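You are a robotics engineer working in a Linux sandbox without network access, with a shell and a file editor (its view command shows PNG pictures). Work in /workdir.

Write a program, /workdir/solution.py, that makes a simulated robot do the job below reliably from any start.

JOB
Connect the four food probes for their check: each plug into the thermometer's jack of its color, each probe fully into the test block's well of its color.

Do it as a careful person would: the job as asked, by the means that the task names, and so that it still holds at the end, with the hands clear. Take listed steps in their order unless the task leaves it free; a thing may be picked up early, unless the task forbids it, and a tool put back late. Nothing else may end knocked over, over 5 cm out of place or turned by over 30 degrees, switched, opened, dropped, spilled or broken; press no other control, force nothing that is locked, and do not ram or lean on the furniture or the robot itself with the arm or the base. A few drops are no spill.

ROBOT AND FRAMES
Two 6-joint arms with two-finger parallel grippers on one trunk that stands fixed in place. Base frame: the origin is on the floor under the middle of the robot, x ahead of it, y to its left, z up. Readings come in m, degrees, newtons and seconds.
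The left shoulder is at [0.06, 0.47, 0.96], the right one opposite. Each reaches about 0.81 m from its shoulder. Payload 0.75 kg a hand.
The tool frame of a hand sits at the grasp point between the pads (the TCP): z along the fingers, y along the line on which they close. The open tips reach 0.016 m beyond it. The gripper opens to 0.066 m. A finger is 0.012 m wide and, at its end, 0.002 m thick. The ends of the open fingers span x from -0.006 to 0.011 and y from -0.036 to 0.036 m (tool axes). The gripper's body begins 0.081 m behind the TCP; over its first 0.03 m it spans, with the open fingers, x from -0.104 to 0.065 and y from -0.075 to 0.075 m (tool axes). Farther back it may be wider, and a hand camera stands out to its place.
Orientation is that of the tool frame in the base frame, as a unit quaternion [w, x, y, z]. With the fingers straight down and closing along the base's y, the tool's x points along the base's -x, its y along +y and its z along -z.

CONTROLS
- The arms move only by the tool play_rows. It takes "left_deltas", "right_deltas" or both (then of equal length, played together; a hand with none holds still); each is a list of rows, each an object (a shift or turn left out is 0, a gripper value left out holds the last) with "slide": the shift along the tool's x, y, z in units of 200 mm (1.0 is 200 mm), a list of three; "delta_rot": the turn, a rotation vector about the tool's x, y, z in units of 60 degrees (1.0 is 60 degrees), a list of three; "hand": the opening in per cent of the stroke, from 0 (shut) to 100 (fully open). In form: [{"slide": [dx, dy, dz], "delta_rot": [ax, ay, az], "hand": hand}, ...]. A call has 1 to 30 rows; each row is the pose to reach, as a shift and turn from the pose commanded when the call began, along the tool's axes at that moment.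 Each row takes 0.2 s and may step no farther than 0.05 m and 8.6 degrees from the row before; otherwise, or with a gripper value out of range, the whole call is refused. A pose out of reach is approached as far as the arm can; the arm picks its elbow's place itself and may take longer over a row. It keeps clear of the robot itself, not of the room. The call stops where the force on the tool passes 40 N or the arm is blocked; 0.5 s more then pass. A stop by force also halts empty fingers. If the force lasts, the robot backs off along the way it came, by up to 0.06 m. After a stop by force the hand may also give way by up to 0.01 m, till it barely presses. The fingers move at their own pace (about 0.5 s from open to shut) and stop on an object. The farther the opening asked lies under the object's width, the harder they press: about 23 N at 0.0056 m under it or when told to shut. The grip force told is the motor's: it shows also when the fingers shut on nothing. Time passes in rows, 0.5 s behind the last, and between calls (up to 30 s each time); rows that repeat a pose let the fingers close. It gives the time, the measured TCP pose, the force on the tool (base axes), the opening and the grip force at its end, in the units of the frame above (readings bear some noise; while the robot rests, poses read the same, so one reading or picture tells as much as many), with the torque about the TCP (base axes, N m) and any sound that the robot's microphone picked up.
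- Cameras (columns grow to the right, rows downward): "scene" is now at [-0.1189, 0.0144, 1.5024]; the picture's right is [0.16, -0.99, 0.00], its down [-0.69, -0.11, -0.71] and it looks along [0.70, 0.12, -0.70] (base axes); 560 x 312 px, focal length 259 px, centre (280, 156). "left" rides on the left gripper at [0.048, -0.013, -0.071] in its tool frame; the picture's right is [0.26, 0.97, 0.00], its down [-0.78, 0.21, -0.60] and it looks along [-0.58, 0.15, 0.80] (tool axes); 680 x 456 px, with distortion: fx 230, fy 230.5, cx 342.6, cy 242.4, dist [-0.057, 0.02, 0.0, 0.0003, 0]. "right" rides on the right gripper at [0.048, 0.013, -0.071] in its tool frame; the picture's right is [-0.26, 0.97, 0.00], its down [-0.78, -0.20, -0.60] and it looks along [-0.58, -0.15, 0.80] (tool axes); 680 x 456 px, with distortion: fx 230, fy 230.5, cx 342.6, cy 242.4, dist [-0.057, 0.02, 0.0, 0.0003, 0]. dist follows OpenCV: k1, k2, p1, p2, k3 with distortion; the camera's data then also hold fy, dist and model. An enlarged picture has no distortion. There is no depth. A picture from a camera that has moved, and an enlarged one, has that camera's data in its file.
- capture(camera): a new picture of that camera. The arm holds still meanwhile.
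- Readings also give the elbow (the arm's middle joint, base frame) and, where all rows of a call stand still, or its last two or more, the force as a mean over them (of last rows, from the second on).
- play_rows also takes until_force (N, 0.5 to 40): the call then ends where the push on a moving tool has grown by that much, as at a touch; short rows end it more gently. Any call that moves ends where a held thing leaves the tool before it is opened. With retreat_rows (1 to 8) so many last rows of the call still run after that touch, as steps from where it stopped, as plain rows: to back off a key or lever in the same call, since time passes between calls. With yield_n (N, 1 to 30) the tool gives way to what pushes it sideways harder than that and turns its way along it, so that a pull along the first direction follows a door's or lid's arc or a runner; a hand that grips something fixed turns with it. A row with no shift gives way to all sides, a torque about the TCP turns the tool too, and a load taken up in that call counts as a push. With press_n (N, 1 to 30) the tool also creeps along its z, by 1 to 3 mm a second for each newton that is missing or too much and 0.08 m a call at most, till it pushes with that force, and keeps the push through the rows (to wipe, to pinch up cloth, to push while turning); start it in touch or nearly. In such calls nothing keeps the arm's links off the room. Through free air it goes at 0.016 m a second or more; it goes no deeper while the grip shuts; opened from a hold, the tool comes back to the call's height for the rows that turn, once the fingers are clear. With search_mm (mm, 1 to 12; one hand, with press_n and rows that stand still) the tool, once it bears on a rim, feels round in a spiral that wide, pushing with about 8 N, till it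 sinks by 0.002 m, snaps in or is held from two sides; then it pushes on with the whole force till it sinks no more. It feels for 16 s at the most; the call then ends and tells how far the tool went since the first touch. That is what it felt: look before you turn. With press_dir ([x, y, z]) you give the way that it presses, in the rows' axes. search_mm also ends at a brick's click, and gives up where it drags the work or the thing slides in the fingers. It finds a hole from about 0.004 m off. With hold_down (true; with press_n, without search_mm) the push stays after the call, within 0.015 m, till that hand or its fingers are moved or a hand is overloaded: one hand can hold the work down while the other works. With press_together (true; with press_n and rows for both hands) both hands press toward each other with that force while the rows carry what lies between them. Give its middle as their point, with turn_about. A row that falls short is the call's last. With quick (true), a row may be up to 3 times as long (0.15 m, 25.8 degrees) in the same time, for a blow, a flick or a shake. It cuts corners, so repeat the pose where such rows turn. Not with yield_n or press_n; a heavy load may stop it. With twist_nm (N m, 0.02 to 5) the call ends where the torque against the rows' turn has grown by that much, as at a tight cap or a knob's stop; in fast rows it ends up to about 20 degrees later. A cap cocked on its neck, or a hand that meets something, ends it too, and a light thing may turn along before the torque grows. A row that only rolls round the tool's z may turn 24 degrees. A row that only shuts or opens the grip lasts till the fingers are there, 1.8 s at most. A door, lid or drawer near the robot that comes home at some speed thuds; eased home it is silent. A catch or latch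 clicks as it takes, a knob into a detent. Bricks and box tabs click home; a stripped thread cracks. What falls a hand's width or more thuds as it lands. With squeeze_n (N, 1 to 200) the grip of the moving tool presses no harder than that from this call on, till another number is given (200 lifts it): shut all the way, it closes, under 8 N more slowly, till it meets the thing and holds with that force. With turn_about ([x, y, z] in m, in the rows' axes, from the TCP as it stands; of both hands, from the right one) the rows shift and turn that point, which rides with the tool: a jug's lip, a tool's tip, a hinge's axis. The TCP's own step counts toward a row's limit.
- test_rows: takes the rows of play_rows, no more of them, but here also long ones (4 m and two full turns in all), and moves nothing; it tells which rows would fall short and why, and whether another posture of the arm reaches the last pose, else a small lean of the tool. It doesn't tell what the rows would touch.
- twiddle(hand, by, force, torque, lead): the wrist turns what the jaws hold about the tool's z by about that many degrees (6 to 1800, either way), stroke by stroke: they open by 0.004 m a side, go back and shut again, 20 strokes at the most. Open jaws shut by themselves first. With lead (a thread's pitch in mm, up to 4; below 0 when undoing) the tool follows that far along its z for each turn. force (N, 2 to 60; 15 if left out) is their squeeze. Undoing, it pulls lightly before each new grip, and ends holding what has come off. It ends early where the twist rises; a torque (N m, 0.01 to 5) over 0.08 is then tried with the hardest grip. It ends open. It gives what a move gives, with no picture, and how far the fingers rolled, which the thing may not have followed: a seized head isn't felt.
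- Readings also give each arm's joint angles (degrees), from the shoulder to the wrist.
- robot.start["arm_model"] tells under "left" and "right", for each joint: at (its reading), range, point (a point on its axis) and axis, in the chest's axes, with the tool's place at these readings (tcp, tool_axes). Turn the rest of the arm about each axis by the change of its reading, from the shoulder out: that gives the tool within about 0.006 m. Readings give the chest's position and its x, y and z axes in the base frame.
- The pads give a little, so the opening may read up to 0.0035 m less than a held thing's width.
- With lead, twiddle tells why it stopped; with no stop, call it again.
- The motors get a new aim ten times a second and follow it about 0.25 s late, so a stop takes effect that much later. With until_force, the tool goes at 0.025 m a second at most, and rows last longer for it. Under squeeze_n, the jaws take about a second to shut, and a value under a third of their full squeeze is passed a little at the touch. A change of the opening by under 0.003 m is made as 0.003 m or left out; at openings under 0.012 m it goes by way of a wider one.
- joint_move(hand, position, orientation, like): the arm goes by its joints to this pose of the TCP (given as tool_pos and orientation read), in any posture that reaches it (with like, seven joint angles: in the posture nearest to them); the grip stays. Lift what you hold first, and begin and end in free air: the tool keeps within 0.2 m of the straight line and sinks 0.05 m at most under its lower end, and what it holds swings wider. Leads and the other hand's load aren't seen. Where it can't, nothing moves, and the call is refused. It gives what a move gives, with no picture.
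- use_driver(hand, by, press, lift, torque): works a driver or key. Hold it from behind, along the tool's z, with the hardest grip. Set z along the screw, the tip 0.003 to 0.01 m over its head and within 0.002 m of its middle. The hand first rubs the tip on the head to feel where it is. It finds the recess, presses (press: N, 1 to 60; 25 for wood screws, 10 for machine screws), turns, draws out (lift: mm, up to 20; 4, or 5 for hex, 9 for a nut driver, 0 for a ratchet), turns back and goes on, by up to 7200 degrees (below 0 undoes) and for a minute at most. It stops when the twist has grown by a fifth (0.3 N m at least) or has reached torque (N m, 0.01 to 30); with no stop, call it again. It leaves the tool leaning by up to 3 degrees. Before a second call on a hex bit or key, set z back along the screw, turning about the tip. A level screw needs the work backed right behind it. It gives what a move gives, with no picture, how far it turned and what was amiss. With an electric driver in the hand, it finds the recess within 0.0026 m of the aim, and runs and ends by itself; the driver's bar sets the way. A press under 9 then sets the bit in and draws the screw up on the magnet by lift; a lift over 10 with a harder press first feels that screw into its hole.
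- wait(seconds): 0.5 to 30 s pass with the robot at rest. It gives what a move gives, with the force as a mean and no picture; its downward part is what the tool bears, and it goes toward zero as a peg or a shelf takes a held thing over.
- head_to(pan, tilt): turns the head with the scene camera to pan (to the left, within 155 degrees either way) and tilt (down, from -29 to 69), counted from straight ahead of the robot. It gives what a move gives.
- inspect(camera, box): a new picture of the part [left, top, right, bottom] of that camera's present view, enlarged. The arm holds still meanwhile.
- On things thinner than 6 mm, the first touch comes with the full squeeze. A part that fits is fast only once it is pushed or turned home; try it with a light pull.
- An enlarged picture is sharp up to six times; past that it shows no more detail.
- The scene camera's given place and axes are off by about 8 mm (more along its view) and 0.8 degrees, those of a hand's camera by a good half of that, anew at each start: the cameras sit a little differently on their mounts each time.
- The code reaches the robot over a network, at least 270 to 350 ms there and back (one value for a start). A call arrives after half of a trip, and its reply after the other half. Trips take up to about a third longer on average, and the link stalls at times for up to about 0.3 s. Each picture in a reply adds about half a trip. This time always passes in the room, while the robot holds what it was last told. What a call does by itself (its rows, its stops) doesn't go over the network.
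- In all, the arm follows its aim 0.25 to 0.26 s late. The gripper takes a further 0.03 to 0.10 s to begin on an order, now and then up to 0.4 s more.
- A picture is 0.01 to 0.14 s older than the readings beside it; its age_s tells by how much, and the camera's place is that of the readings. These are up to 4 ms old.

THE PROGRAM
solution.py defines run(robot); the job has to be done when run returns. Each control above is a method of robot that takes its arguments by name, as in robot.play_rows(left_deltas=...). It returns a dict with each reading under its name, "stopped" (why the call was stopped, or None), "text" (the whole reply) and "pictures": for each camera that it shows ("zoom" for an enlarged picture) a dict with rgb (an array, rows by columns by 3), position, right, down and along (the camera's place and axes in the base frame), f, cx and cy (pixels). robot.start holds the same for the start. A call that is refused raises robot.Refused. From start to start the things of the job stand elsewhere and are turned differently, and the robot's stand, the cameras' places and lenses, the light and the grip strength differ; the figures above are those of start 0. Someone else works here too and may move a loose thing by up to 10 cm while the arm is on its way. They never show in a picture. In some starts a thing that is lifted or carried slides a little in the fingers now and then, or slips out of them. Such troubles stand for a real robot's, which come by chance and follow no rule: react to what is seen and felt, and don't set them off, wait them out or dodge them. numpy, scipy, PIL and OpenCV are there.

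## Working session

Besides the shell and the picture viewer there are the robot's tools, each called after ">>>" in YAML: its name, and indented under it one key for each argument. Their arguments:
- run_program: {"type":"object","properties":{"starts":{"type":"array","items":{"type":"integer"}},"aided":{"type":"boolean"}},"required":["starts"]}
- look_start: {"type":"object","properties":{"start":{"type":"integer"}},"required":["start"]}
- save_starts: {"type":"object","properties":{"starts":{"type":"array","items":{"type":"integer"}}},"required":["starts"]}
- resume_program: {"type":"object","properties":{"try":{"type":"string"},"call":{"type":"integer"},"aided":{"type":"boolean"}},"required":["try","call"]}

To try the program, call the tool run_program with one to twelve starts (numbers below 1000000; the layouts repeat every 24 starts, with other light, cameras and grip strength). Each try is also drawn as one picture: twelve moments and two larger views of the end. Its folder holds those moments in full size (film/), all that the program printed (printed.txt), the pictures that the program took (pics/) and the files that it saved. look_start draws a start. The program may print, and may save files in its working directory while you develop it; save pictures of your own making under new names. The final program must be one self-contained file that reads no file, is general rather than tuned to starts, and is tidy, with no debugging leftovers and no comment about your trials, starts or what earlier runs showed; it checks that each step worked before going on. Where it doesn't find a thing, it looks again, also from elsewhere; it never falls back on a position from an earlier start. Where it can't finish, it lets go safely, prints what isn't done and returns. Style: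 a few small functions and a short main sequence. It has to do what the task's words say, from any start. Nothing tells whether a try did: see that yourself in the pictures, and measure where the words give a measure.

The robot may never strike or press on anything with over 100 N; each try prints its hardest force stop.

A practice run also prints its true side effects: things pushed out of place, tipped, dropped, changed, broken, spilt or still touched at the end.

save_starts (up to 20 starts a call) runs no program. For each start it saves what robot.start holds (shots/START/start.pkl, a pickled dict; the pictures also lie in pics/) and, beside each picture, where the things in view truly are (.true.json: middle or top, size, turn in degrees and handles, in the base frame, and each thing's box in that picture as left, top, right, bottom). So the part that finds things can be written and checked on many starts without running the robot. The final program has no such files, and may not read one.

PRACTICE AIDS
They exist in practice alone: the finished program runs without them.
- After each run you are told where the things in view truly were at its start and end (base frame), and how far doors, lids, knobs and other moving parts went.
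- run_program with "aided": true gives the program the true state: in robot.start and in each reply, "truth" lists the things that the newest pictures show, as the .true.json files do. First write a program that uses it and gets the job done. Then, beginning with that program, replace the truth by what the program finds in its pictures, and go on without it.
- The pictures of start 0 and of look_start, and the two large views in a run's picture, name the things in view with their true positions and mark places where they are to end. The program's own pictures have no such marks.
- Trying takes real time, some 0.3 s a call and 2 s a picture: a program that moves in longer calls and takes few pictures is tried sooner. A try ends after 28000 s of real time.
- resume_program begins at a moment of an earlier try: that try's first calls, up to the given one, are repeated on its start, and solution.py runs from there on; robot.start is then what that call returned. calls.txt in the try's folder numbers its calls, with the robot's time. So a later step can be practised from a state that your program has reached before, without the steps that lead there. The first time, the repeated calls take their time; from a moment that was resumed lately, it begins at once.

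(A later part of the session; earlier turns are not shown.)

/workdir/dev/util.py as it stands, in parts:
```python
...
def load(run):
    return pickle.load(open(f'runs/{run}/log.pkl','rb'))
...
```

```bash
cd /workdir; cat src/e_job.py
```

```text
# Choosing a hand and its tilt

TOO_FAR = 120


def grasp(end, pitch, at=-0.005):
    """The tool's pose in the frame of an end, leaning back by pitch, with the fingertips just over the counter."""
    pitch = np.radians(pitch)
    beyond = (end.width / 2 - 0.0015 - 0.005 * abs(np.sin(pitch))) / np.cos(pitch)
    return frame(-Y * pitch, X * at) @ frame(DOWN, Z * (0.016 - beyond))


def best_roll(arm, end, hold):
    """The turn about the pin with which this hand best reaches the socket, and what it costs."""
    def cost(roll):
        spare = arm.spare(end.socket @ frame(X * np.radians(roll)) @ end.home @ inv(hold))
        return abs(roll) + 3 * max(abs(roll) - 20, 0) + 5000 * max(0.024 - spare, 0)
    roll = min(range(-30, 31, 5), key=cost)
    return frame(X * np.radians(roll)), cost(roll)


def plan(arms, end):
    """The hand and the pitch that suit both the place of an end and its socket."""
    def cost(option):
        arm, pitch = option
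        tool = grasp(end, pitch)
        return (min(best_roll(arm, end, inv(tool))[1], TOO_FAR) + abs(pitch - 12)
                + 8000 * max(0.016 - arm.spare(end.pose @ tool), 0))
    arm, pitch = min(itertools.product(arms, range(0, 37, 3)), key=cost)
    say("plan", end.name, arm.name, pitch, round(cost((arm, pitch))), mm(best_roll(arm, end, inv(grasp(end, pitch)))[0]), "at", mm(inv(end.box.pose) @ end.pose))  # DEV
    return arm, pitch


# Measuring with a hand's camera


def crowding(view, end, points):
    """How much of the other leads' colours is seen at these points."""
    return sum(view.shows(colour, points, hidden=0).mean() for colour in COLOURS if colour != end.colour)


def sight_end(arm, end, span):
    """Finds a loose end under the hand. Gives the place along it that leaves the fingers most room."""
    around = apply(end.pose, end.body + np.sign(end.body) * [span, span, 0])
    view = arm.look(around, 10).without(arm.fingers()).uncovered(end.colour)
    pose, _ = seek(view, end.marks, turns(end.pose, 20, 10), span, span / 15)
    guesses = [guess @ frame(X * roll) for guess in along_sight(view, pose, (-0.012, 0, 0.012))
               for roll in np.radians([0, -25, 25, 45])]
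    pose, share = fit(view, end.outline, guesses, 0.015, 0.1)
    note("end", view, end.outline, pose, share=share)  # DEV
    say("end", mm(inv(end.pose) @ pose))  # DEV
    if share < 0.4:
        end.mistaken = True
        raise Trouble("it is not where it was")
    end.pose, grips = levelled(pose), np.roll(End.GRIPS[end.kind], -end.failures)
    room = grid(np.linspace(-0.008, 0.008, 9), np.linspace(-0.016, 0.016, 17), (-0.003, 0.007, 0.017))
    say("crowd", grips, [round(float(crowding(view, end, apply(end.pose, room + X * at))), 2) for at in grips])  # DEV
    return min(grips, key=lambda at: crowding(view, end, apply(end.pose, room + X * at)) + 3 * abs(at - grips[0]))


def sight_box(arm, box):
    """Finds a box before the empty hand, and takes from it where the hand truly is."""
    view = arm.look(apply(box.pose, Box.CORNERS * [0.3, 1.2, 1.5]), 15).without(arm.fingers())
    pose, score = seek(view, box.marks(), [moved(box.pose, Z * z) for z in (-0.01, 0, 0.01)], 0.045, 0.003)
    pose, share = fit(view, box.outline(), along_sight(view, pose, (-0.015, 0, 0.015)), 0.02, 0.1)
    note("box", view, box.outline(), pose, share=share, sc=score)  # DEV
    true = box.pose @ inv(pose) @ arm.pose
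    if share < 0.45 or np.linalg.norm(twist(arm.skew @ inv(arm.pose) @ true)[3:]) > 0.16:
        raise Trouble("the box is not where it was")
    arm.correct(true)
    say("box", mm(inv(box.pose) @ pose), "offset", np.round(arm.offset * 1e3), "skew", mm(arm.skew), round(score, 2))  # DEV


def centred(arm):
    """The pose of the held end, set midway between the fingers. Blur shows it a little toward the farther one."""
    return arm.pose @ moved(arm.hold, Y * (0.0003 * arm.side - arm.hold[1, 3]))


def sight_hold(arm, end):
    """Measures how the fingers hold an end, and sees that no other lead came along."""
    view = arm.look(apply(centred(arm), end.body), 25).without(arm.fingers()[:1])
    held = centred(arm)
    guesses = [held @ frame(Y * tilt, [x, 0, z]) for x, z, tilt in grid((0, -0.005, 0.005), (0, -0.004, 0.004), (0, -0.2, 0.2))]
    held, share = fit(view, end.outline, guesses, [0.005, 0.0001, 0.005], [0.01, 0.08, 0.01], (16, 9, 5, 3, 3))
    top = grid(np.arange((inv(held) @ arm.pose)[0, 3] - 0.005, end.length / 2, 0.001), np.linspace(-0.005, 0.005, 7), [end.width / 2])
    note("held", view, end.outline, held, share=share, gap=arm.gap * 1e3)  # DEV
    say("hold", mm(inv(arm.hold) @ inv(arm.pose) @ held), "foreign", round(float(crowding(view, end, apply(held, top))), 2))  # DEV
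    if share < 0.25:
        raise Trouble("it does not show in the fingers")
    arm.hold = inv(arm.pose) @ held
    along, _, up = apply(inv(arm.hold), 0.016 * Z)
    say("tips", round(along * 1e3, 1), round(up * 1e3, 1))  # DEV
    if up > 0.003 or abs(along) > end.length / 2 - 0.001:
        raise Trouble("it does not sit well in the fingers")
    if crowding(view, end, apply(held, top)) > 0.08:
        raise Trouble("another lead is caught on it")


def find_socket(view, end, socket, known):
    """Where an end's socket is. If its place is known and the fingers hide most of it, that is only touched up."""
    outline = end.box.outline(end.box.places[end.colour])
    guesses = [socket] if known else [socket, seek(view, Box.marks_of(end.colour), [socket], 0.012, 0.001)[0]]
    guesses = [pose for guess in guesses for pose in along_sight(view, guess, (-0.006, 0, 0.006))]
    found, share = fit(view, outline, guesses, 0.008, 0.005 if known else 0.02)
    note("socket", view, outline, found, share=share)  # DEV
    if share > 0.3:
        return found
    if not known:
        raise Trouble("its socket is not where it was")
    return fit(view, outline, [socket], 0.0007, 0.002, (5, 3, 3))[0]


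def sight_pin(arm, end, socket, known=True):
    """Measures the socket and the held end in one picture. Gives the socket, and the pin's tip in its frame."""
    around = np.vstack([apply(centred(arm), end.body), apply(socket, ring(0.016, 8)), apply(socket, Box.LABEL)])
    view = arm.look(around, 10).without(arm.fingers()[:1])
    held = centred(arm)
    past = view.without([*arm.fingers(), apply(held, end.body), apply(held, end.needle)])
    socket = find_socket(past, end, socket, known)
    outline = end.outline_before(inv(held) @ socket)
    guesses = [held @ frame(shift=[x, 0, -x]) for x in (0, -0.0015, 0.0015)]
    held, share = fit(view, outline, guesses, [0.003, 0.0001, 0.003], [0.01, 0.03, 0.01], (16, 10, 6, 4, 3, 3))
    note("pin", view, outline, held, share=share)  # DEV
    say("pin", mm(inv(socket) @ held @ frame(shift=end.tip)), "slip", mm(inv(arm.hold) @ inv(arm.pose) @ held), round(NOTES[-2]["share"], 2), round(share, 2))  # DEV
    if share < 0.2:
        raise Trouble("it does not show in the fingers")
    arm.hold = inv(arm.pose) @ held
    return socket, apply(inv(socket) @ held, end.tip)


# The steps


def calibrate(arm, box):
    """Shows the open fingertips to the hand's camera against the counter, unless that is done."""
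    if arm.calibrated:
        return
    for back, aside in ((0.10, 0.06), (0.08, 0), (0.12, 0.1)):
        arm.travel(frame(DOWN, apply(box.pose, [-back, aside * arm.side, 0.06])), gap=OPEN)
        if arm.find_fingertips():
            return
    raise Trouble(f"the {arm.name} fingertips do not show")


@contextlib.contextmanager
def pressing(arm, box, aside=0):
    """Slides a light box back with the shut fingers, and holds it against the ledge behind it meanwhile."""
    def before(back, up):
        tips = frame(Z * 0.6 * bearing, spot - X * back + Z * up) @ frame(-Y * np.radians(40))
        return tips @ frame(DOWN) @ frame(shift=-FINGERTIP)
    spot = apply(box.pose, aside * Y)
    bearing = np.arctan2(*(spot - arm.shoulder)[1::-1])
    calibrate(arm, box)
    arm.travel(before(0.07, 0.045), gap=0)
    sight_box(arm, box)
    arm.settle(before(0.04, 0.01), 0.004)
    arm.close_in(arm.lag @ before(0.008, 0.01), X)
    push = Push(arm, X)
    try:
        push.on(0.11, 18, 0.005)
        yield
    finally:
        push.ease()
        arm.go(moved(arm.aim, -0.02 * X), moved(arm.aim, 0.08 * Z - 0.05 * X), step=0.02)
        arm.park()


def take_bearings(arm, end, pitch):
    """Looks at the box from over the socket, with the arm posed as it will be there."""
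    tool = grasp(end, pitch)
    roll, _ = best_roll(arm, end, inv(tool))
    arm.travel(end.socket @ frame(shift=[-0.05, 0, 0.075]) @ roll @ tool, gap=OPEN)
    sight_box(arm, end.box)


def grip(arm, end, goal, widest):
    """Sinks the open fingers round an end and closes them; higher up if they pinch more than its body."""
    for rise in (0, 0.003, 0.005):
        arm.settle(moved(goal, rise * Z), (0.004, 0.003, 0.0012))
        if arm.pose[2, 3] > goal[2, 3] + 0.007:
            raise Trouble("something lies in the fingers' way")
        arm.set_gap(0)
        say("gap", arm.gap)  # DEV
        if arm.gap < end.width - 0.0035:
            raise Trouble("the fingers missed it")
        if arm.gap < widest:
            arm.hold = inv(arm.pose) @ end.pose
            return
        arm.set_gap(end.opening)
    raise Trouble("the fingers did not get it alone")


def pick(arm, end, pitch):
    """Takes a loose end, and draws its pin out from under whatever lies on it."""
    over = end.pose @ grasp(end, pitch)
    arm.travel(moved(over, 0.1 * Z), gap=end.opening)
    arm.go(moved(over, 0.07 * Z))
    tool = grasp(end, pitch, sight_end(arm, end, 0.04 if end.failures else 0.025))
    arm.go(arm.lag @ moved(end.pose @ tool, 0.05 * Z), arm.lag @ moved(end.pose @ tool, 0.02 * Z), step=0.015)
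    sight_end(arm, end, 0.012)
    grip(arm, end, end.pose @ tool, end.width - 0.0002)
    arm.go(moved(arm.aim, 0.018 * Z), moved(arm.aim, 0.04 * Z - (end.pin + 0.005) * end.pose[:3, 0]), step=0.015)
    sight_hold(arm, end)


def carry(arm, end):
    """Brings a held end over its socket, high enough that its lead is laid over the others."""
    roll, cost = best_roll(arm, end, arm.hold)
    arm.go(moved(arm.aim, 0.045 * Z), step=0.02)
    arm.travel(end.socket @ frame(shift=[-0.03, 0, 0.065] - end.tip) @ roll @ inv(arm.hold))
    if cost > TOO_FAR + 30:
        raise Trouble(f"the {arm.name} hand can't reach the socket with this hold")
    sight_hold(arm, end)


def sight_line(arm, end):
    """The way in which the camera looks at the pin's tip, in the end's frame, scaled to 1 along the pin."""
    way = end.tip - (inv(arm.hold) @ arm.mount)[:3, 3]
    return way / way[0]


def is_in(tip):
    """Whether a pin's tip, given in the socket's frame, is in the hole."""
    return tip[0] > 0.004 and np.linalg.norm(tip[1:]) < 0.005


def line_up(arm, end, socket, aim_at, lag):
    """Brings the pin's tip just before a pose in the socket's frame, along the camera's line of sight.

    The first look is from a little aside, where the fingers hide less of the socket.
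    Gives the socket, the joints' lag and the move that sets the tip on that point.
    """
    for turn in range(6):
        goal, way = socket @ aim_at, sight_line(arm, end)
        standoff = 0.016 * way + 0.009 * arm.side * Y if lag is None else 0.007 * way
        before = goal @ frame(shift=-end.tip - standoff) @ inv(arm.hold)
        arm.close_in((arm.lag if lag is None else lag) @ before, unit(goal[:3, :3] @ way))
        socket, tip = sight_pin(arm, end, socket, known=lag is not None)
        lag, left = arm.lag if lag is None else (lag + arm.lag) / 2, aim_at[:3, 3] - tip
        way = (inv(socket) @ arm.pose @ arm.hold)[:3, :3] @ sight_line(arm, end)
        miss = way * left[0] / way[0] - left
        say("miss", np.round(miss * 1e3, 1))  # DEV
        if is_in(tip):
            return socket, lag, np.zeros(3)
        if 0.003 < left[0] < 0.011 and np.linalg.norm(miss) < 0.0011 + 0.0004 * turn:
            return socket, lag, socket[:3, :3] @ left * (1 + 0.0005 / left[0])
    raise Trouble("it can't be lined up with its socket")


def enter(arm, end):
    """Feeds the pin of a held end into its socket. Gives the push that is under way."""
    socket, lag, roll = end.socket, None, best_roll(arm, end, arm.hold)[0]
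    bias = 0.0007 * arm.side * Y
    for aside in np.vstack([np.zeros((3, 3)), ring(0.001, 4)]):
        socket, lag, way = line_up(arm, end, socket, moved(roll, bias + aside), lag)
        arm.go(moved(arm.aim, way), step=0.003)
        push = Push(arm, socket[:3, 0])
        push.on(0.007, 8, 0.002)
        socket, tip = sight_pin(arm, end, socket)
        if push.snapped or is_in(tip):
            end.short = max(end.pin - tip[0], 0.003)
            return push
        bias = bias - 0.4 * np.clip(tip * [0, 1, 1], -0.002, 0.002)
        push.ease()
        arm.go(moved(arm.aim, 0.008 * Z - push.way * (push.gone + 0.014)), step=0.006)
    raise Trouble("its pin does not find the hole")


def seat(end, push):
    """Pushes an end whose pin is in the socket till it snaps home."""
    limit = push.gone + end.short
    push.on(limit, 6, 0.004)
    push.home(limit + 0.012)
    end.short = 0 if push.snapped else None if push.astray else max(limit - push.gone, 0.003)
    push.ease()
    if not push.snapped:
        raise Trouble("it did not snap home")


def take_again(arm, end, pitch):
    """Takes hold of an end that is only part way in its socket. Gives the push to go on with."""
    tool = grasp(end, pitch)
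    goal = end.pose @ best_roll(arm, end, inv(tool))[0] @ tool
    arm.go(*[arm.lag @ goal @ frame(shift=-Z * back) for back in (0.05, 0.02)], step=0.015, gap=end.opening)
    grip(arm, end, goal, 1.5 * end.width)
    return Push(arm, end.socket[:3, 0])


def connect(arm, helper, end, pitch):
    """Seats an end. If its lead is caught under the box, it is pulled out while the other hand holds the box."""
    calibrate(arm, end.box)
    take_bearings(arm, end, pitch)
    if end.short is not None:
        seat(end, take_again(arm, end, pitch))
        return
    if end.caught:
        arm.park()
        with pressing(helper, end.box, helper.side * Box.PITCH):
            pick(arm, end, pitch)
            arm.go(moved(arm.aim, -0.12 * X), step=0.01)
    else:
        pick(arm, end, pitch)
    carry(arm, end)
    seat(end, enter(arm, end))


def put_down(arm, end):
    """Lays a held end on the counter under the hand, clear of the box and of the counter's edge."""
    spot, face = levelled(arm.pose @ arm.hold), end.socket[0, 3]
    back = max(apply(spot, end.tip)[0] - face + 0.035, 0) + min(spot[0, 3] - face + 0.15, 0)
    spot = moved(spot, [-back, 0, COUNTER + end.width / 2 + 0.002 - spot[2, 3]])
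    spot = arm.drawn_in(spot @ inv(arm.hold), 0.025)
    arm.go(moved(arm.aim, -back * X), arm.lag @ moved(spot, 0.02 * Z), step=0.015)
    arm.settle(spot, (0.01, 0.01, 0.003))


def let_go(arm, end):
    """Leaves an end in its socket or on the counter, and lifts the hand clear."""
    if arm.hold is not None and end.short is None:
        with contextlib.suppress(Trouble):
            put_down(arm, end)
    arm.hold = None
    with contextlib.suppress(Trouble):
        arm.set_gap(end.opening)
        up = arm.aim @ frame(shift=-0.04 * Z)
        arm.go(up, step=0.02)
        arm.go(moved(up, 0.07 * Z - 0.03 * X), step=0.02, gap=OPEN)
```

```bash
cd /workdir; cat src/f_main.py src/z_dev.py; cat sm.py lg.py mkx.sh mkr.sh
```

```text
# The job

TRIES = 6


class Bench:
    """The arms, and what is known of the boxes and the ends."""

    def __init__(self, robot):
        self.robot, self.arms = robot, [Arm(robot, name) for name in ("left", "right")]
        self.ends = [End(kind, colour) for kind in End.SIZES for colour in COLOURS]
        self.boxes, self.rests = {}, dict.fromkeys(End.SIZES, np.inf)

    def survey(self):
        """Finds the boxes and the ends, with the arms out of the way. Looks from elsewhere for what is missing."""
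        for arm in self.arms:
            arm.park()
        for pan in (0, 12, -12, 0):
            view = take_overview(self.robot, pan)
            self.boxes = find_boxes(view)
            if self.boxes:
                break
        else:
            raise Trouble("the thermometer and the test block are not both in sight")
        check_sockets(view, self.ends, self.boxes)
        find_ends(view, self.ends)
        for end in self.ends:
            end.caught &= bool(view.shows(end.colour, apply(end.box.pose, Box.FLANKS)).max() > 0.5)

    def search(self, end):
        """Looks down on the counter from each hand, for an end that the head does not see."""
        end.pose, end.mistaken = None, False
        for arm in self.arms:
            spot = np.array([end.socket[0, 3] - 0.16, 0.25 * arm.side, 1.15])
            arm.travel(frame(-Y * np.radians(10), spot) @ frame(DOWN), gap=OPEN)
            view = arm.look(spot + grid((-0.1, 0.2), (-0.4, 0.4), [COUNTER - spot[2]]), 0)
            find_ends(view, self.ends)
            arm.park()
            if end.pose is not None:
                return
        raise Trouble("it is not in sight")

    def next_end(self):
        """Plugs come before probes, and the sockets nearest to the other box first, so that no lead is in the way."""
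        middle = np.mean([box.pose[1, 3] for box in self.boxes.values()])
        left = [end for end in self.ends if end.short != 0 and end.failures < TRIES]
        return min(left, default=None,
                   key=lambda end: (end.kind != "plug", end.failures // 2, not end.caught, abs(end.socket[1, 3] - middle)))

    def back_up(self, end):
        """Slides an end's box back till the ledge holds it, with the nearer hand."""
        arm = min(self.arms, key=lambda arm: np.linalg.norm(arm.shoulder - end.box.pose[:3, 3]))
        with pressing(arm, end.box):
            self.rests[end.kind] = apply(arm.pose, FINGERTIP)[0]

    def work_on(self, end):
        """Does the next step for an end: backs its box up, or connects it."""
        say("rest", end.kind, round(end.box.pose[0, 3] - self.rests[end.kind], 4), end.caught)  # DEV
        if end.short is None and end.box.pose[0, 3] < self.rests[end.kind] - 0.012:
            self.back_up(end)
            return
        if end.pose is None or end.mistaken:
            self.search(end)
        arm, pitch = plan(self.arms, end)
        helper, = set(self.arms) - {arm}
        try:
            connect(arm, helper, end, pitch)
        finally:
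            let_go(arm, end)


def run(robot):
    bench = Bench(robot)
    try:
        for _ in range(TRIES * len(bench.ends)):
            bench.survey()
            end = bench.next_end()
            if end is None:
                break
            try:
                bench.work_on(end)
            except Trouble as trouble:
                end.failures += 1
                print(f"{end.name}: {trouble}")
                say("TROUBLE", end.name, trouble)  # DEV
    except Trouble as trouble:
        print(trouble)
    left = [end.name for end in bench.ends if end.short != 0]
    print("Not connected: " + ", ".join(left) if left else "All plugs and probes are seated.")


import pickle
np.set_printoptions(precision=4, suppress=True, linewidth=200)
LOG, NOTES = [], []
def mm(T):
    t = twist(T); return f"{np.round(t[:3]*1e3,1)} {np.round(np.degrees(t[3:]),1)}"
def note(tag, view=None, outline=None, pose=None, **data):
    pts = None
    if outline is not None:
        pts = np.vstack([view.project(apply(pose, p)) for _, p, _ in outline((inv(pose) @ view.pose)[:3, 3])]).astype(np.float32)
    NOTES.append(dict(call=len(LOG), tag=tag, pts=pts, pose=pose, clear=None if view is None else np.packbits(view.clear > .5), shape=None if view is None else view.clear.shape, **data))
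def say(*a):
    NOTES.append(dict(call=len(LOG), tag='say', text=' '.join(str(x) for x in a)))
class Recorder:
    def __init__(s, robot):
        s.robot, s.start, s.Refused = robot, robot.start, robot.Refused
    def __getattr__(s, name):
        def call(**k):
            r = getattr(s.robot, name)(**k)
            LOG.append((name, k, {**r, 'pictures': {n: {a: b for a, b in p.items() if a != 'rgb'} for n, p in r.get('pictures', {}).items()}}))
            return r
        return call
_run = run
def run(robot):
    try:
        _run(Recorder(robot))
    finally:
        pickle.dump((LOG, NOTES, {**robot.start, 'pictures': {n: {a: b for a, b in p.items() if a != 'rgb'} for n, p in robot.start['pictures'].items()}}), open('log.pkl', 'wb'))
import sys,pickle,glob,re
for name in sys.argv[1].split(','):
  for run in sorted(glob.glob('/workdir/runs/'+name+'*')):
    L,N,S=pickle.load(open(run+'/log.pkl','rb')); print(run.split('/')[-1],len(L)); cur=None; out=[]
    for n in N:
        if n['tag']!='say': continue
        t=' '.join(n['text'].split()); w=t.split()
        if w[0]=='plan':
            nums=re.findall(r'-?\d+\.?\d*',t)
            cur=dict(h=f"{n['call']} {w[1][0]}{w[2][:2]} {w[3][0]}{w[4]}/{nums[5]}",pins=0,th=[],st=0,ang='',res='',n=0); out.append(cur)
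        elif cur is None: continue
        elif w[0]=='pin': cur['pins']+=1; cur['ang']=' '.join(re.findall(r'-?\d+\.?\d*',t)[4:6])
        elif w[0]=='thrust': cur['th'].append(int(w[1]))
        elif w[0]=='STOP': cur['st']+=1
        elif w[0]=='push' and 'snap' in t: cur['res']='ok'
        elif w[0]=='TROUBLE': cur['res']+=' !'+' '.join(w[3:])
    if len(sys.argv)>2: out=[c for c in out if '!' in c['res']]
    print(' | '.join(f"{c['h']} p{c['pins']} ({c['ang']}) F{max(c['th'],default=0)}x{len(c['th'])} {c['res']}" for c in out if len(sys.argv)>2 or c['pins']))
import sys,pickle,glob
run=glob.glob('/workdir/runs/*'+sys.argv[1])[-1] if not sys.argv[1][0]=='/' else sys.argv[1]
run=sorted(glob.glob('/workdir/runs/*'+sys.argv[1]))[-1]
L,N,S=pickle.load(open(run+'/log.pkl','rb'))
a,b=(int(sys.argv[2]),int(sys.argv[3])) if len(sys.argv)>3 else (0,10**9)
pat=sys.argv[4].split(',') if len(sys.argv)>4 else None
for n in N:
    if a<=n['call']<=b:
        t=n['text'] if n['tag']=='say' else ('  <%s> '%n['tag']+' '.join(f'{k}={v:.2f}' for k,v in n.items() if k in('share','score','gap')) if n['tag'] in ('end','held','fingers','box') and 'score' not in n else None)
        if t and (pat is None or any(p in t for p in pat)): print(n["call"]," ".join(t.split()).replace("; the commanded pose is now the measured one","").replace("stopped in ",""))
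#!/bin/bash
# mkx.sh RUN CALL experiment.py : the run's own program, replayed, then the experiment
cd /workdir; (cat runs/$1/solution.py; echo; echo "RUN, CALL = '$1', $2"; cat $3 dev/replay.py) > solution.py
#!/bin/bash
# mkr.sh RUN CALL : the present source, going on from a moment of RUN where both hands are empty
cd /workdir; (cat src/[a-y]_*.py src/z_dev.py; echo; echo "RUN, CALL = '$1', $2"; cat dev/resume.py) > solution.py
```

```bash
cd /workdir; ls runs | tail -16; python3 lg.py 026_start80 0 110 2>/dev/null | cut -c1-170 || true
```

```text
023_start89
024_start109
024_start72
024_start73
024_start74
024_start75
024_start78
024_start79
024_start80
024_start81
024_start94
025_start80
026_start79
026_start80
026_start81
026_start85
6 rest plug -inf True
8 <fingers> share=1.00
10 <box> share=0.90
10 box [24.3 -0.5 1. ] [ 3.6 0.8 -0.5] offset [-25. -2. -4.] skew [0. 0. 0.] [ 1.5 -2.9 -1.9] 0.43
11 settle [-0. 1.2 -5.2] [ 0.1 -0.8 -0.2] [-2.2 3.4 0.4]
12 settle [-0.4 -1.4 -0.4] [0.6 0. 0.3] [-1.7 3.2 -0.7]
14 push [ 3.4 -2.1 -0.8] [-1.4 0.1 0.7] 0.186
15 push [ 4.2 -4.6 -0.9] [-4. 0. 0.9] 0.184
16 push [ 4.7 -5.5 -0.4] [-6.1 -1. 1.9] 0.183
17 push [ 5.1 -6.1 -0.4] [-8.1 -0.3 0.1] 0.182
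18 push [10.6 -2.7 1.2] [-4.8 -2.1 -1.2] 0.181
19 push [10.8 -4.8 0.4] [-6.5 -1.3 1.2] 0.179
20 push [10.9 -5.5 0.2] [-8.1 -1.7 2.3] 0.178
21 push [11.1 -5.6 0.2] [-11.2 0.6 1. ] 0.178
22 push [11.5 -5.8 0.4] [-13.3 -1.7 0.9] 0.177
23 push [11.6 -6. 0.5] [-16. 0.5 2. ] 0.177
24 push [17.1 -1.2 0.8] [-9.7 -1.9 0.2] 0.176
25 push [27.5 5.5 0.7] [-6.8 0.5 0.7] 0.174
26 push [27.3 -4.4 -1.3] [-10.9 3. 0.4] 0.168
27 push [27.3 -4.7 -1.3] [-11.9 1.4 0.9] 0.168
28 push [27.4 -5.3 -1.2] [-12.8 -1.1 1.1] 0.168
29 push [27.5 -5.8 -0.9] [-14.4 -1.7 1.4] 0.167
30 push [27.8 -6.6 -0.3] [-18.6 -0.5 1.4] 0.167
31 ease [27.1 -9.5 -1.5] [-1.6 0.3 0.8]
37 rest plug 0.005 True
37 plan green plug left 12 0 [0. 0. 0.] [0. 0. 0.] at [ 14.9 161.4 -23.5] [ 0. 0. 95.7]
39 <box> share=0.99
39 box [-6.1 -0.1 -1. ] [ 0.8 0.6 -0.5] offset [-20. -1. -3.] skew [0. 0. 0.] [ 2.1 -3.6 -2.5] 0.91
42 <fingers> share=0.77
44 <box> share=0.31
47 TROUBLE green plug the box is not where it was
53 rest plug 0.005 True
53 plan green plug left 12 0 [0. 0. 0.] [0. 0. 0.] at [ 14.9 161.4 -23.5] [ 0. 0. 95.7]
55 <box> share=0.98
55 box [-1.4 -0.2 -0.3] [-0. 0.1 -0. ] offset [-19. -1. -3.] skew [0. 0. 0.] [ 2.1 -3.6 -2.5] 0.81
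58 <box> share=0.65
58 box [7.9 0.3 4.7] [-0.6 1. 0.4] offset [-9. -0. -7.] skew [0. 0. 0.] [ 0.3 -1.2 0.3] 0.27
59 settle [ 0.9 0.6 -0.8] [ 0.4 -0.1 -0.4] [-3.4 -5.5 -0.3]
61 push [ 4.1 0.2 -0.1] [-1.3 -0.1 -1.3] 0.032
62 push [ 4.2 2.9 -0.2] [-3. 0.4 -0.7] 0.031
63 push [ 4.4 2.9 -0.3] [-5.3 1.6 -0.5] 0.03
64 push [ 4.5 2.9 -0.3] [-2.9 7.6 2.5] 0.03
65 push [ 4.6 2.8 -0.4] [-9.9 0. -1.4] 0.03
66 push [ 4.7 2.8 -0.4] [-12.2 -0.1 -1. ] 0.03
67 push [ 5. 3.1 -0.6] [-10.3 8.6 4.3] 0.03
68 push [ 4.9 2.8 -0.6] [-15.7 1.8 -0.1] 0.03
71 <end> share=0.92
71 end [ 7.9 7.4 -1.3] [-0.2 -3.6 2.7]
71 crowd [-0.001 -0.008 -0.005] [0.01, 0.01, 0.01]
73 <end> share=0.93
73 end [-2.2 0.2 -1.6] [-0.2 -4.7 -0.4]
73 crowd [-0.001 -0.008 -0.005] [0.0, 0.0, 0.0]
74 settle [-1.3 -2.6 -3.6] [ 0.5 0.3 -0.4] [ 0.2 -0.3 2.1]
75 settle [ 1. -0.6 0.8] [ 0. -0.1 -0.1] [-0.1 0.6 4.1]
76 gap 0.0119
78 <held> share=0.73 gap=11.90
78 hold [-1.7 1.6 0.3] [-0.2 -5. -0.4] foreign 0.0
78 tips -0.1 -5.3
79 STOP row 12 (right hand): the arm was blocked (hand on something outside) 0.0119 [-2.5 1.6 -0.8]
80 ease [-77.4 46. -7.6] [3.1 7.4 0.8]
84 settle [ 0.5 0.8 -0.8] [0.2 0.4 0.4] [ 1.9 -2.8 -0.3]
87 TROUBLE green plug row 12 (right hand): the arm was blocked (hand on something outside)
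92 rest plug -0.0055 False
92 plan blue plug left 12 0 [0. 0. 0.] [0. 0. 0.] at [-79.7 198.9 -23.5] [ 0. 0. 78.9]
94 <box> share=0.99
94 box [2.3 1.7 2. ] [ 0.4 -0.6 0.1] offset [-20. -2. -4.] skew [0. 0. 0.] [ 2.5 -3.1 -2.5] 0.74
97 <end> share=0.85
97 end [10.1 9.5 -4. ] [ 2.7 -1. 3. ]
97 crowd [-0.005 -0.001 -0.008] [0.0, 0.0, 0.0]
99 <end> share=0.93
99 end [-5.9 0.4 1. ] [-0.8 -4.1 -0.7]
99 crowd [-0.005 -0.001 -0.008] [0.0, 0.0, 0.0]
100 settle [-1.9 -1.7 1. ] [-0.4 -0.1 -0.7] [ 0.1 -0.1 1.1]
101 gap 0.0119
103 <held> share=0.87 gap=11.90
103 hold [-0.9 -1.5 -0.2] [-0.3 -5.7 0.2] foreign 0.0
103 tips -2.1 -4.8
106 <held> share=0.74 gap=11.90
106 hold [ 0.1 0. -0.3] [-0.1 -1.3 0. ] foreign 0.0
106 tips -2.3 -4.5
108 pin [-14.7 -13. 17.5] [-0.2 0.8 -0.2] slip [ 0.1 -0. 0. ] [-0. 0.3 0.1] 1.0 0.69
108 miss [ 0. -12.1 3.3]
110 pin [-8.1 0.3 7.2] [-0.1 0.2 0.3] slip [-0. 0. 0.] [ 0. 0.3 -0. ] 0.91 0.74
110 miss [ 0. 0.5 -0.4]
```

```bash
cd /workdir; cat vw.py ov.py; cat dev/resume.py dev/replay.py
```

```text
exec(open('dev/lib.py').read())
run=sorted(glob.glob('/workdir/runs/*'+sys.argv[1]))[-1].split('/')[-1]; L,N,S=load(run)
spec=sys.argv[2]; cols=int(sys.argv[3]) if len(sys.argv)>3 else 3; scale=float(sys.argv[4]) if len(sys.argv)>4 else 0.6
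calls=[]
for part in spec.split(','):
    a,*b=part.split('-'); calls+=range(int(a),int(b[0] if b else a)+1)
ims=[]
for c in calls:
    if c>len(L) or not L[c-1][2]['pictures']: continue
    if L[c-1][1].get('camera')=='scene':
        if len(sys.argv)>5 and L[c-1][0]=='inspect': ims.append(cv2.imread(picfile(run,L,c)))
        continue
    ns=[n for n in N if n['call']==c and n['tag']!='say']
    n=dict(ns[-1]) if ns else dict(call=c,tag='',pts=None)
    if len(ns)>1: n['pts']=np.vstack([m['pts'] for m in ns if m['pts'] is not None]); n['first']=ns[0].get('share',0)
    ims.append(notepic(run,L,n,0.8))
import os
if os.path.exists('pics/a.png'): os.remove('pics/a.png')
sheet(ims,cols,scale=scale)
exec(open('dev/lib.py').read())
import os
ims=[]
sel=[int(x) for x in sys.argv[2].split(',')] if len(sys.argv)>2 and sys.argv[2]!='all' else None
cols=int(sys.argv[3]) if len(sys.argv)>3 else 2; scale=float(sys.argv[4]) if len(sys.argv)>4 else 0.8
for name in sys.argv[1].split(','):
    run=sorted(glob.glob('/workdir/runs/*'+name))[-1].split('/')[-1]; L,N,S=load(run)
    cs=[i+1 for i,(n,k,r) in enumerate(L) if n=='inspect' and k['camera']=='scene']
    pairs=list(zip(cs[::2],cs[1::2]))
    for a,b in ([pairs[i] for i in sel] if sel else pairs):
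        im=np.hstack([cv2.imread(picfile(run,L,c)) for c in (a,b)])
        for n in N:
            if n['call']==b and n['tag']!='say' and n['pts'] is not None and n['tag']!='box' and os.environ.get('O'):
                cv2.polylines(im,[cv2.convexHull(n['pts'].round().astype(np.int32))],True,(255,0,255),1)
                cv2.putText(im,'%.2f'%n['score'],tuple(n['pts'].max(0).astype(int)),0,0.4,(255,255,255),1)
        im=np.ascontiguousarray(im[:,220:1060]); cv2.putText(im,f'{run} {b}',(3,16),0,0.55,(255,255,0),2); ims.append(im)
if os.path.exists('pics/a.png'): os.remove('pics/a.png')
sheet(ims,cols,scale=scale)
_L,_N,_S=pickle.load(open(f'/workdir/runs/{RUN}/log.pkl','rb'))
for _p in _S['pictures'].values(): _p['rgb']=np.zeros((456,680,3))
_init=Bench.__init__
def _init2(self,robot):
    now=robot.start; robot.start=_S; _init(self,robot)
    last=[r for _,_,r in _L[:CALL] if 'left_tool_pos' in r][-1]
    for arm in self.arms: arm.read(last); arm.aim=arm.pose
    for end in self.ends: end.short=0
    self.rests=dict.fromkeys(End.SIZES,0.0)
Bench.__init__=_init2


import glob, sys
class Done(BaseException): pass
class Replay:
    """Serves the first n logged replies, then hands the program's state to an experiment."""
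    def __init__(s, robot, run, n, experiment):
        s.robot, s.n, s.i, s.k, s.experiment, s.state = robot, n, 0, 0, experiment, 'replay'
        s.L, _, start = pickle.load(open(f'/workdir/runs/{run}/log.pkl', 'rb'))
        s.files = sorted((f for f in glob.glob(f'/workdir/runs/{run}/pics/*.png') if not f.split('/')[-1].startswith('000')),key=lambda f:int(f.split('/')[-1].split('_')[0]))
        s.start = start
        for c, p in start['pictures'].items(): p['rgb'] = np.zeros((456, 680, 3), np.uint8) if c != 'scene' else np.zeros((312, 560, 3), np.uint8)
        s.Refused = getattr(robot, 'Refused', KeyError)
    def __getattr__(s, name):
        def call(**k):
            if s.state == 'dead': raise Done()
            if s.state == 'replay' and s.i == s.n:
                s.state = 'live'
                if s.experiment:
                    f, v = sys._getframe(), {}
                    while f:
                        for a, b in f.f_locals.items():
                            v.setdefault(a, b); v.setdefault(type(b).__name__, b)
                        f = f.f_back
                    try: s.experiment(v)
                    finally: s.state = 'dead'
                    raise Done()
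            if s.state == 'live': return getattr(s.robot, name)(**k)
            nm, _, r = s.L[s.i]; s.i += 1
            assert nm == name, (s.i, nm, name)
            r = {**r, 'pictures': {c: dict(p) for c, p in r['pictures'].items()}}
            for p in r['pictures'].values():
                p['rgb'] = cv2.imread(s.files[s.k])[:, :, ::-1]; s.k += 1
            return r
        return call
def show(n0):
    for n in NOTES[n0:]:
        if n['tag'] == 'say': print(' '.join(n['text'].split()).replace('; the commanded pose is now the measured one', ''))
def run(robot):
    try: _run(Replay(Recorder(robot), RUN, CALL, experiment))
    except Done: pass
    finally: pickle.dump((LOG, NOTES, {}), open('log.pkl', 'wb'))
```

```bash
cd /workdir; ls runs/026_start80 runs/026_start80/film; python3 vw.py 026_start80 10,39,44,58,71,78 3 0.8; cp pics/a.png pics/b.png; O=1 python3 ov.py 026_start80 0,1,2,3 2 0.9; python3 - <<'E'
import pickle
L,N,S=pickle.load(open('/workdir/runs/026_start80/log.pkl','rb'))
for i in (67,77,78,79): print(i+1,L[i][0],L[i][2]['text'][:1200]); print()
E
```

```text
runs/026_start80:
calls.txt
film
film.png
log.pkl
pics
printed.txt
solution.py

runs/026_start80/film:
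00_0s.png
01_45s.png
02_124s.png
03_187s.png
04_326s.png
05_456s.png
06_542s.png
07_618s.png
08_753s.png
09_861s.png
10_1009s.png
11_1042s.png
68 play_rows time_s: 119.3
left_tool_pos: [0.2844, 0.5216, 1.1123]
left_orientation: [-0.033, 0.022, 0.999, 0.008]
left_ft_force: [0.7, 1.0, -0.7]
left_wrist_torque: [-0.01, -0.02, -0.01]
left_finger_gap: 0.0654
left_grasp_force: 0.0
left_joint angles: [-11.4, -21.2, 0.0, 101.5, -1.8, 103.3, -14.4]
left_elbow: [0.008, 0.4591, 1.2609]
right_tool_pos: [0.4199, 0.0915, 0.965]
right_orientation: [0.314, -0.284, 0.9, 0.105]
right_ft_force: [-19.0, -5.4, -0.5]
right_wrist_torque: [0.1, 0.09, 0.17]
right_finger_gap: 0.0
right_grasp_force: 21.9
right_joint angles: [62.0, 44.5, 0.0, 47.7, -19.8, 53.7, 33.7]
right_elbow: [0.1791, -0.2471, 1.132]
right joints allow a turn about the tool's z of: [140.0, -210.0]
chest position: [-0.0003, 0.0001, 0.9601]
chest axes: [[1.0, 0.0, 0.0004], [0.0, 1.0, -0.0001], [-0.0004, 0.0001, 1.0]]
head pan, tilt: [-0.1, 46.0]

78 inspect 2.91 times; it has an f, cx and cy of its own

79 play_rows time_s: 137.2
left_tool_pos: [0.3482, 0.2799, 0.9575]
left_orientation: [-0.038, 0.754, -0.652, -0.074]
left_ft_force: [-2.5, 1.6, -0.8]
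left_wrist_torque: [-0.06, -0.08, -0.03]
left_finger_gap: 0.0119
left_grasp_force: 28.9
left_joint angles: [36.3, 5.8, 0.0, 103.3, -5.0, 79.1, 135.8]
left_elbow: [0.1318, 0.417, 1.2529]
right_tool_pos: [0.4124, 0.0961, 0.9621]
right_orientation: [0.309, -0.289, 0.9, 0.106]
right_ft_force: [2.3, 5.0, 1.4]
right_wrist_torque: [-0.12, 0.07, -0.03]
right_finger_gap: 0.0
right_grasp_force: 22.5
right_joint angles: [62.7, 44.9, 0.0, 47.3, -19.4, 54.1, 33.7]
right_elbow: [0.176, -0.2439, 1.1311]
left joints allow a turn about the tool's z of: [310.0, -40.0]
chest position: [0.0001, 0.0, 0.96]
chest axes: [[1.0, 0.0, 0.0], [0.0, 1.0, 0.0], [0.0, 0.0, 1.0]]
head pan, tilt: [-0.1, 46.0]
stops so far: 1
stopped in row 12 (right hand): the arm was blocked (hand on something outside); the commanded pose is now the measured one

80 play_rows time_s: 139.9
left_tool_pos: [0.3486, 0.2796, 0.9577]
left_orientation: [-0.038, 0.754, -0.652, -0.074]
left_ft_force: [-2.6, 1.6, -0.9]
left_wrist_torque: [-0.04, -0.11, -0.01]
left_finger_gap: 0.0119
left_grasp_force: 28.9
left_joint angles: [36.3, 5.8, 0.0, 103.2, -5.0, 79.2, 135.8]
left_elbow: [0.1319, 0.417, 1.2519]
right_tool_pos: [0.3376, 0.1347, 0.958]
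right_orientation: [0.294, -0.337, 0.886, 0.127]
right_ft_force: [-0.2, 0.2, 0.4]
right_wrist_torque: [0.02, -0.04, 0.02]
right_finger_gap: 0.0
right_grasp_force: 22.8
right_joint angles: [69.8, 45.0, 0.0, 47.4, -18.8, 54.5, 34.6]
right_elbow: [0.1479, -0.231, 1.13]
right joints allow a turn about the tool's z of: [140.0, -210.0]
chest position: [0.0001, 0.0, 0.96]
chest axes: [[1.0, 0.0, 0.0], [0.0, 1.0, 0.0], [0.0, 0.0, 1.0]]
head pan, tilt: [-0.1, 46.0]
stops so far: 1
```

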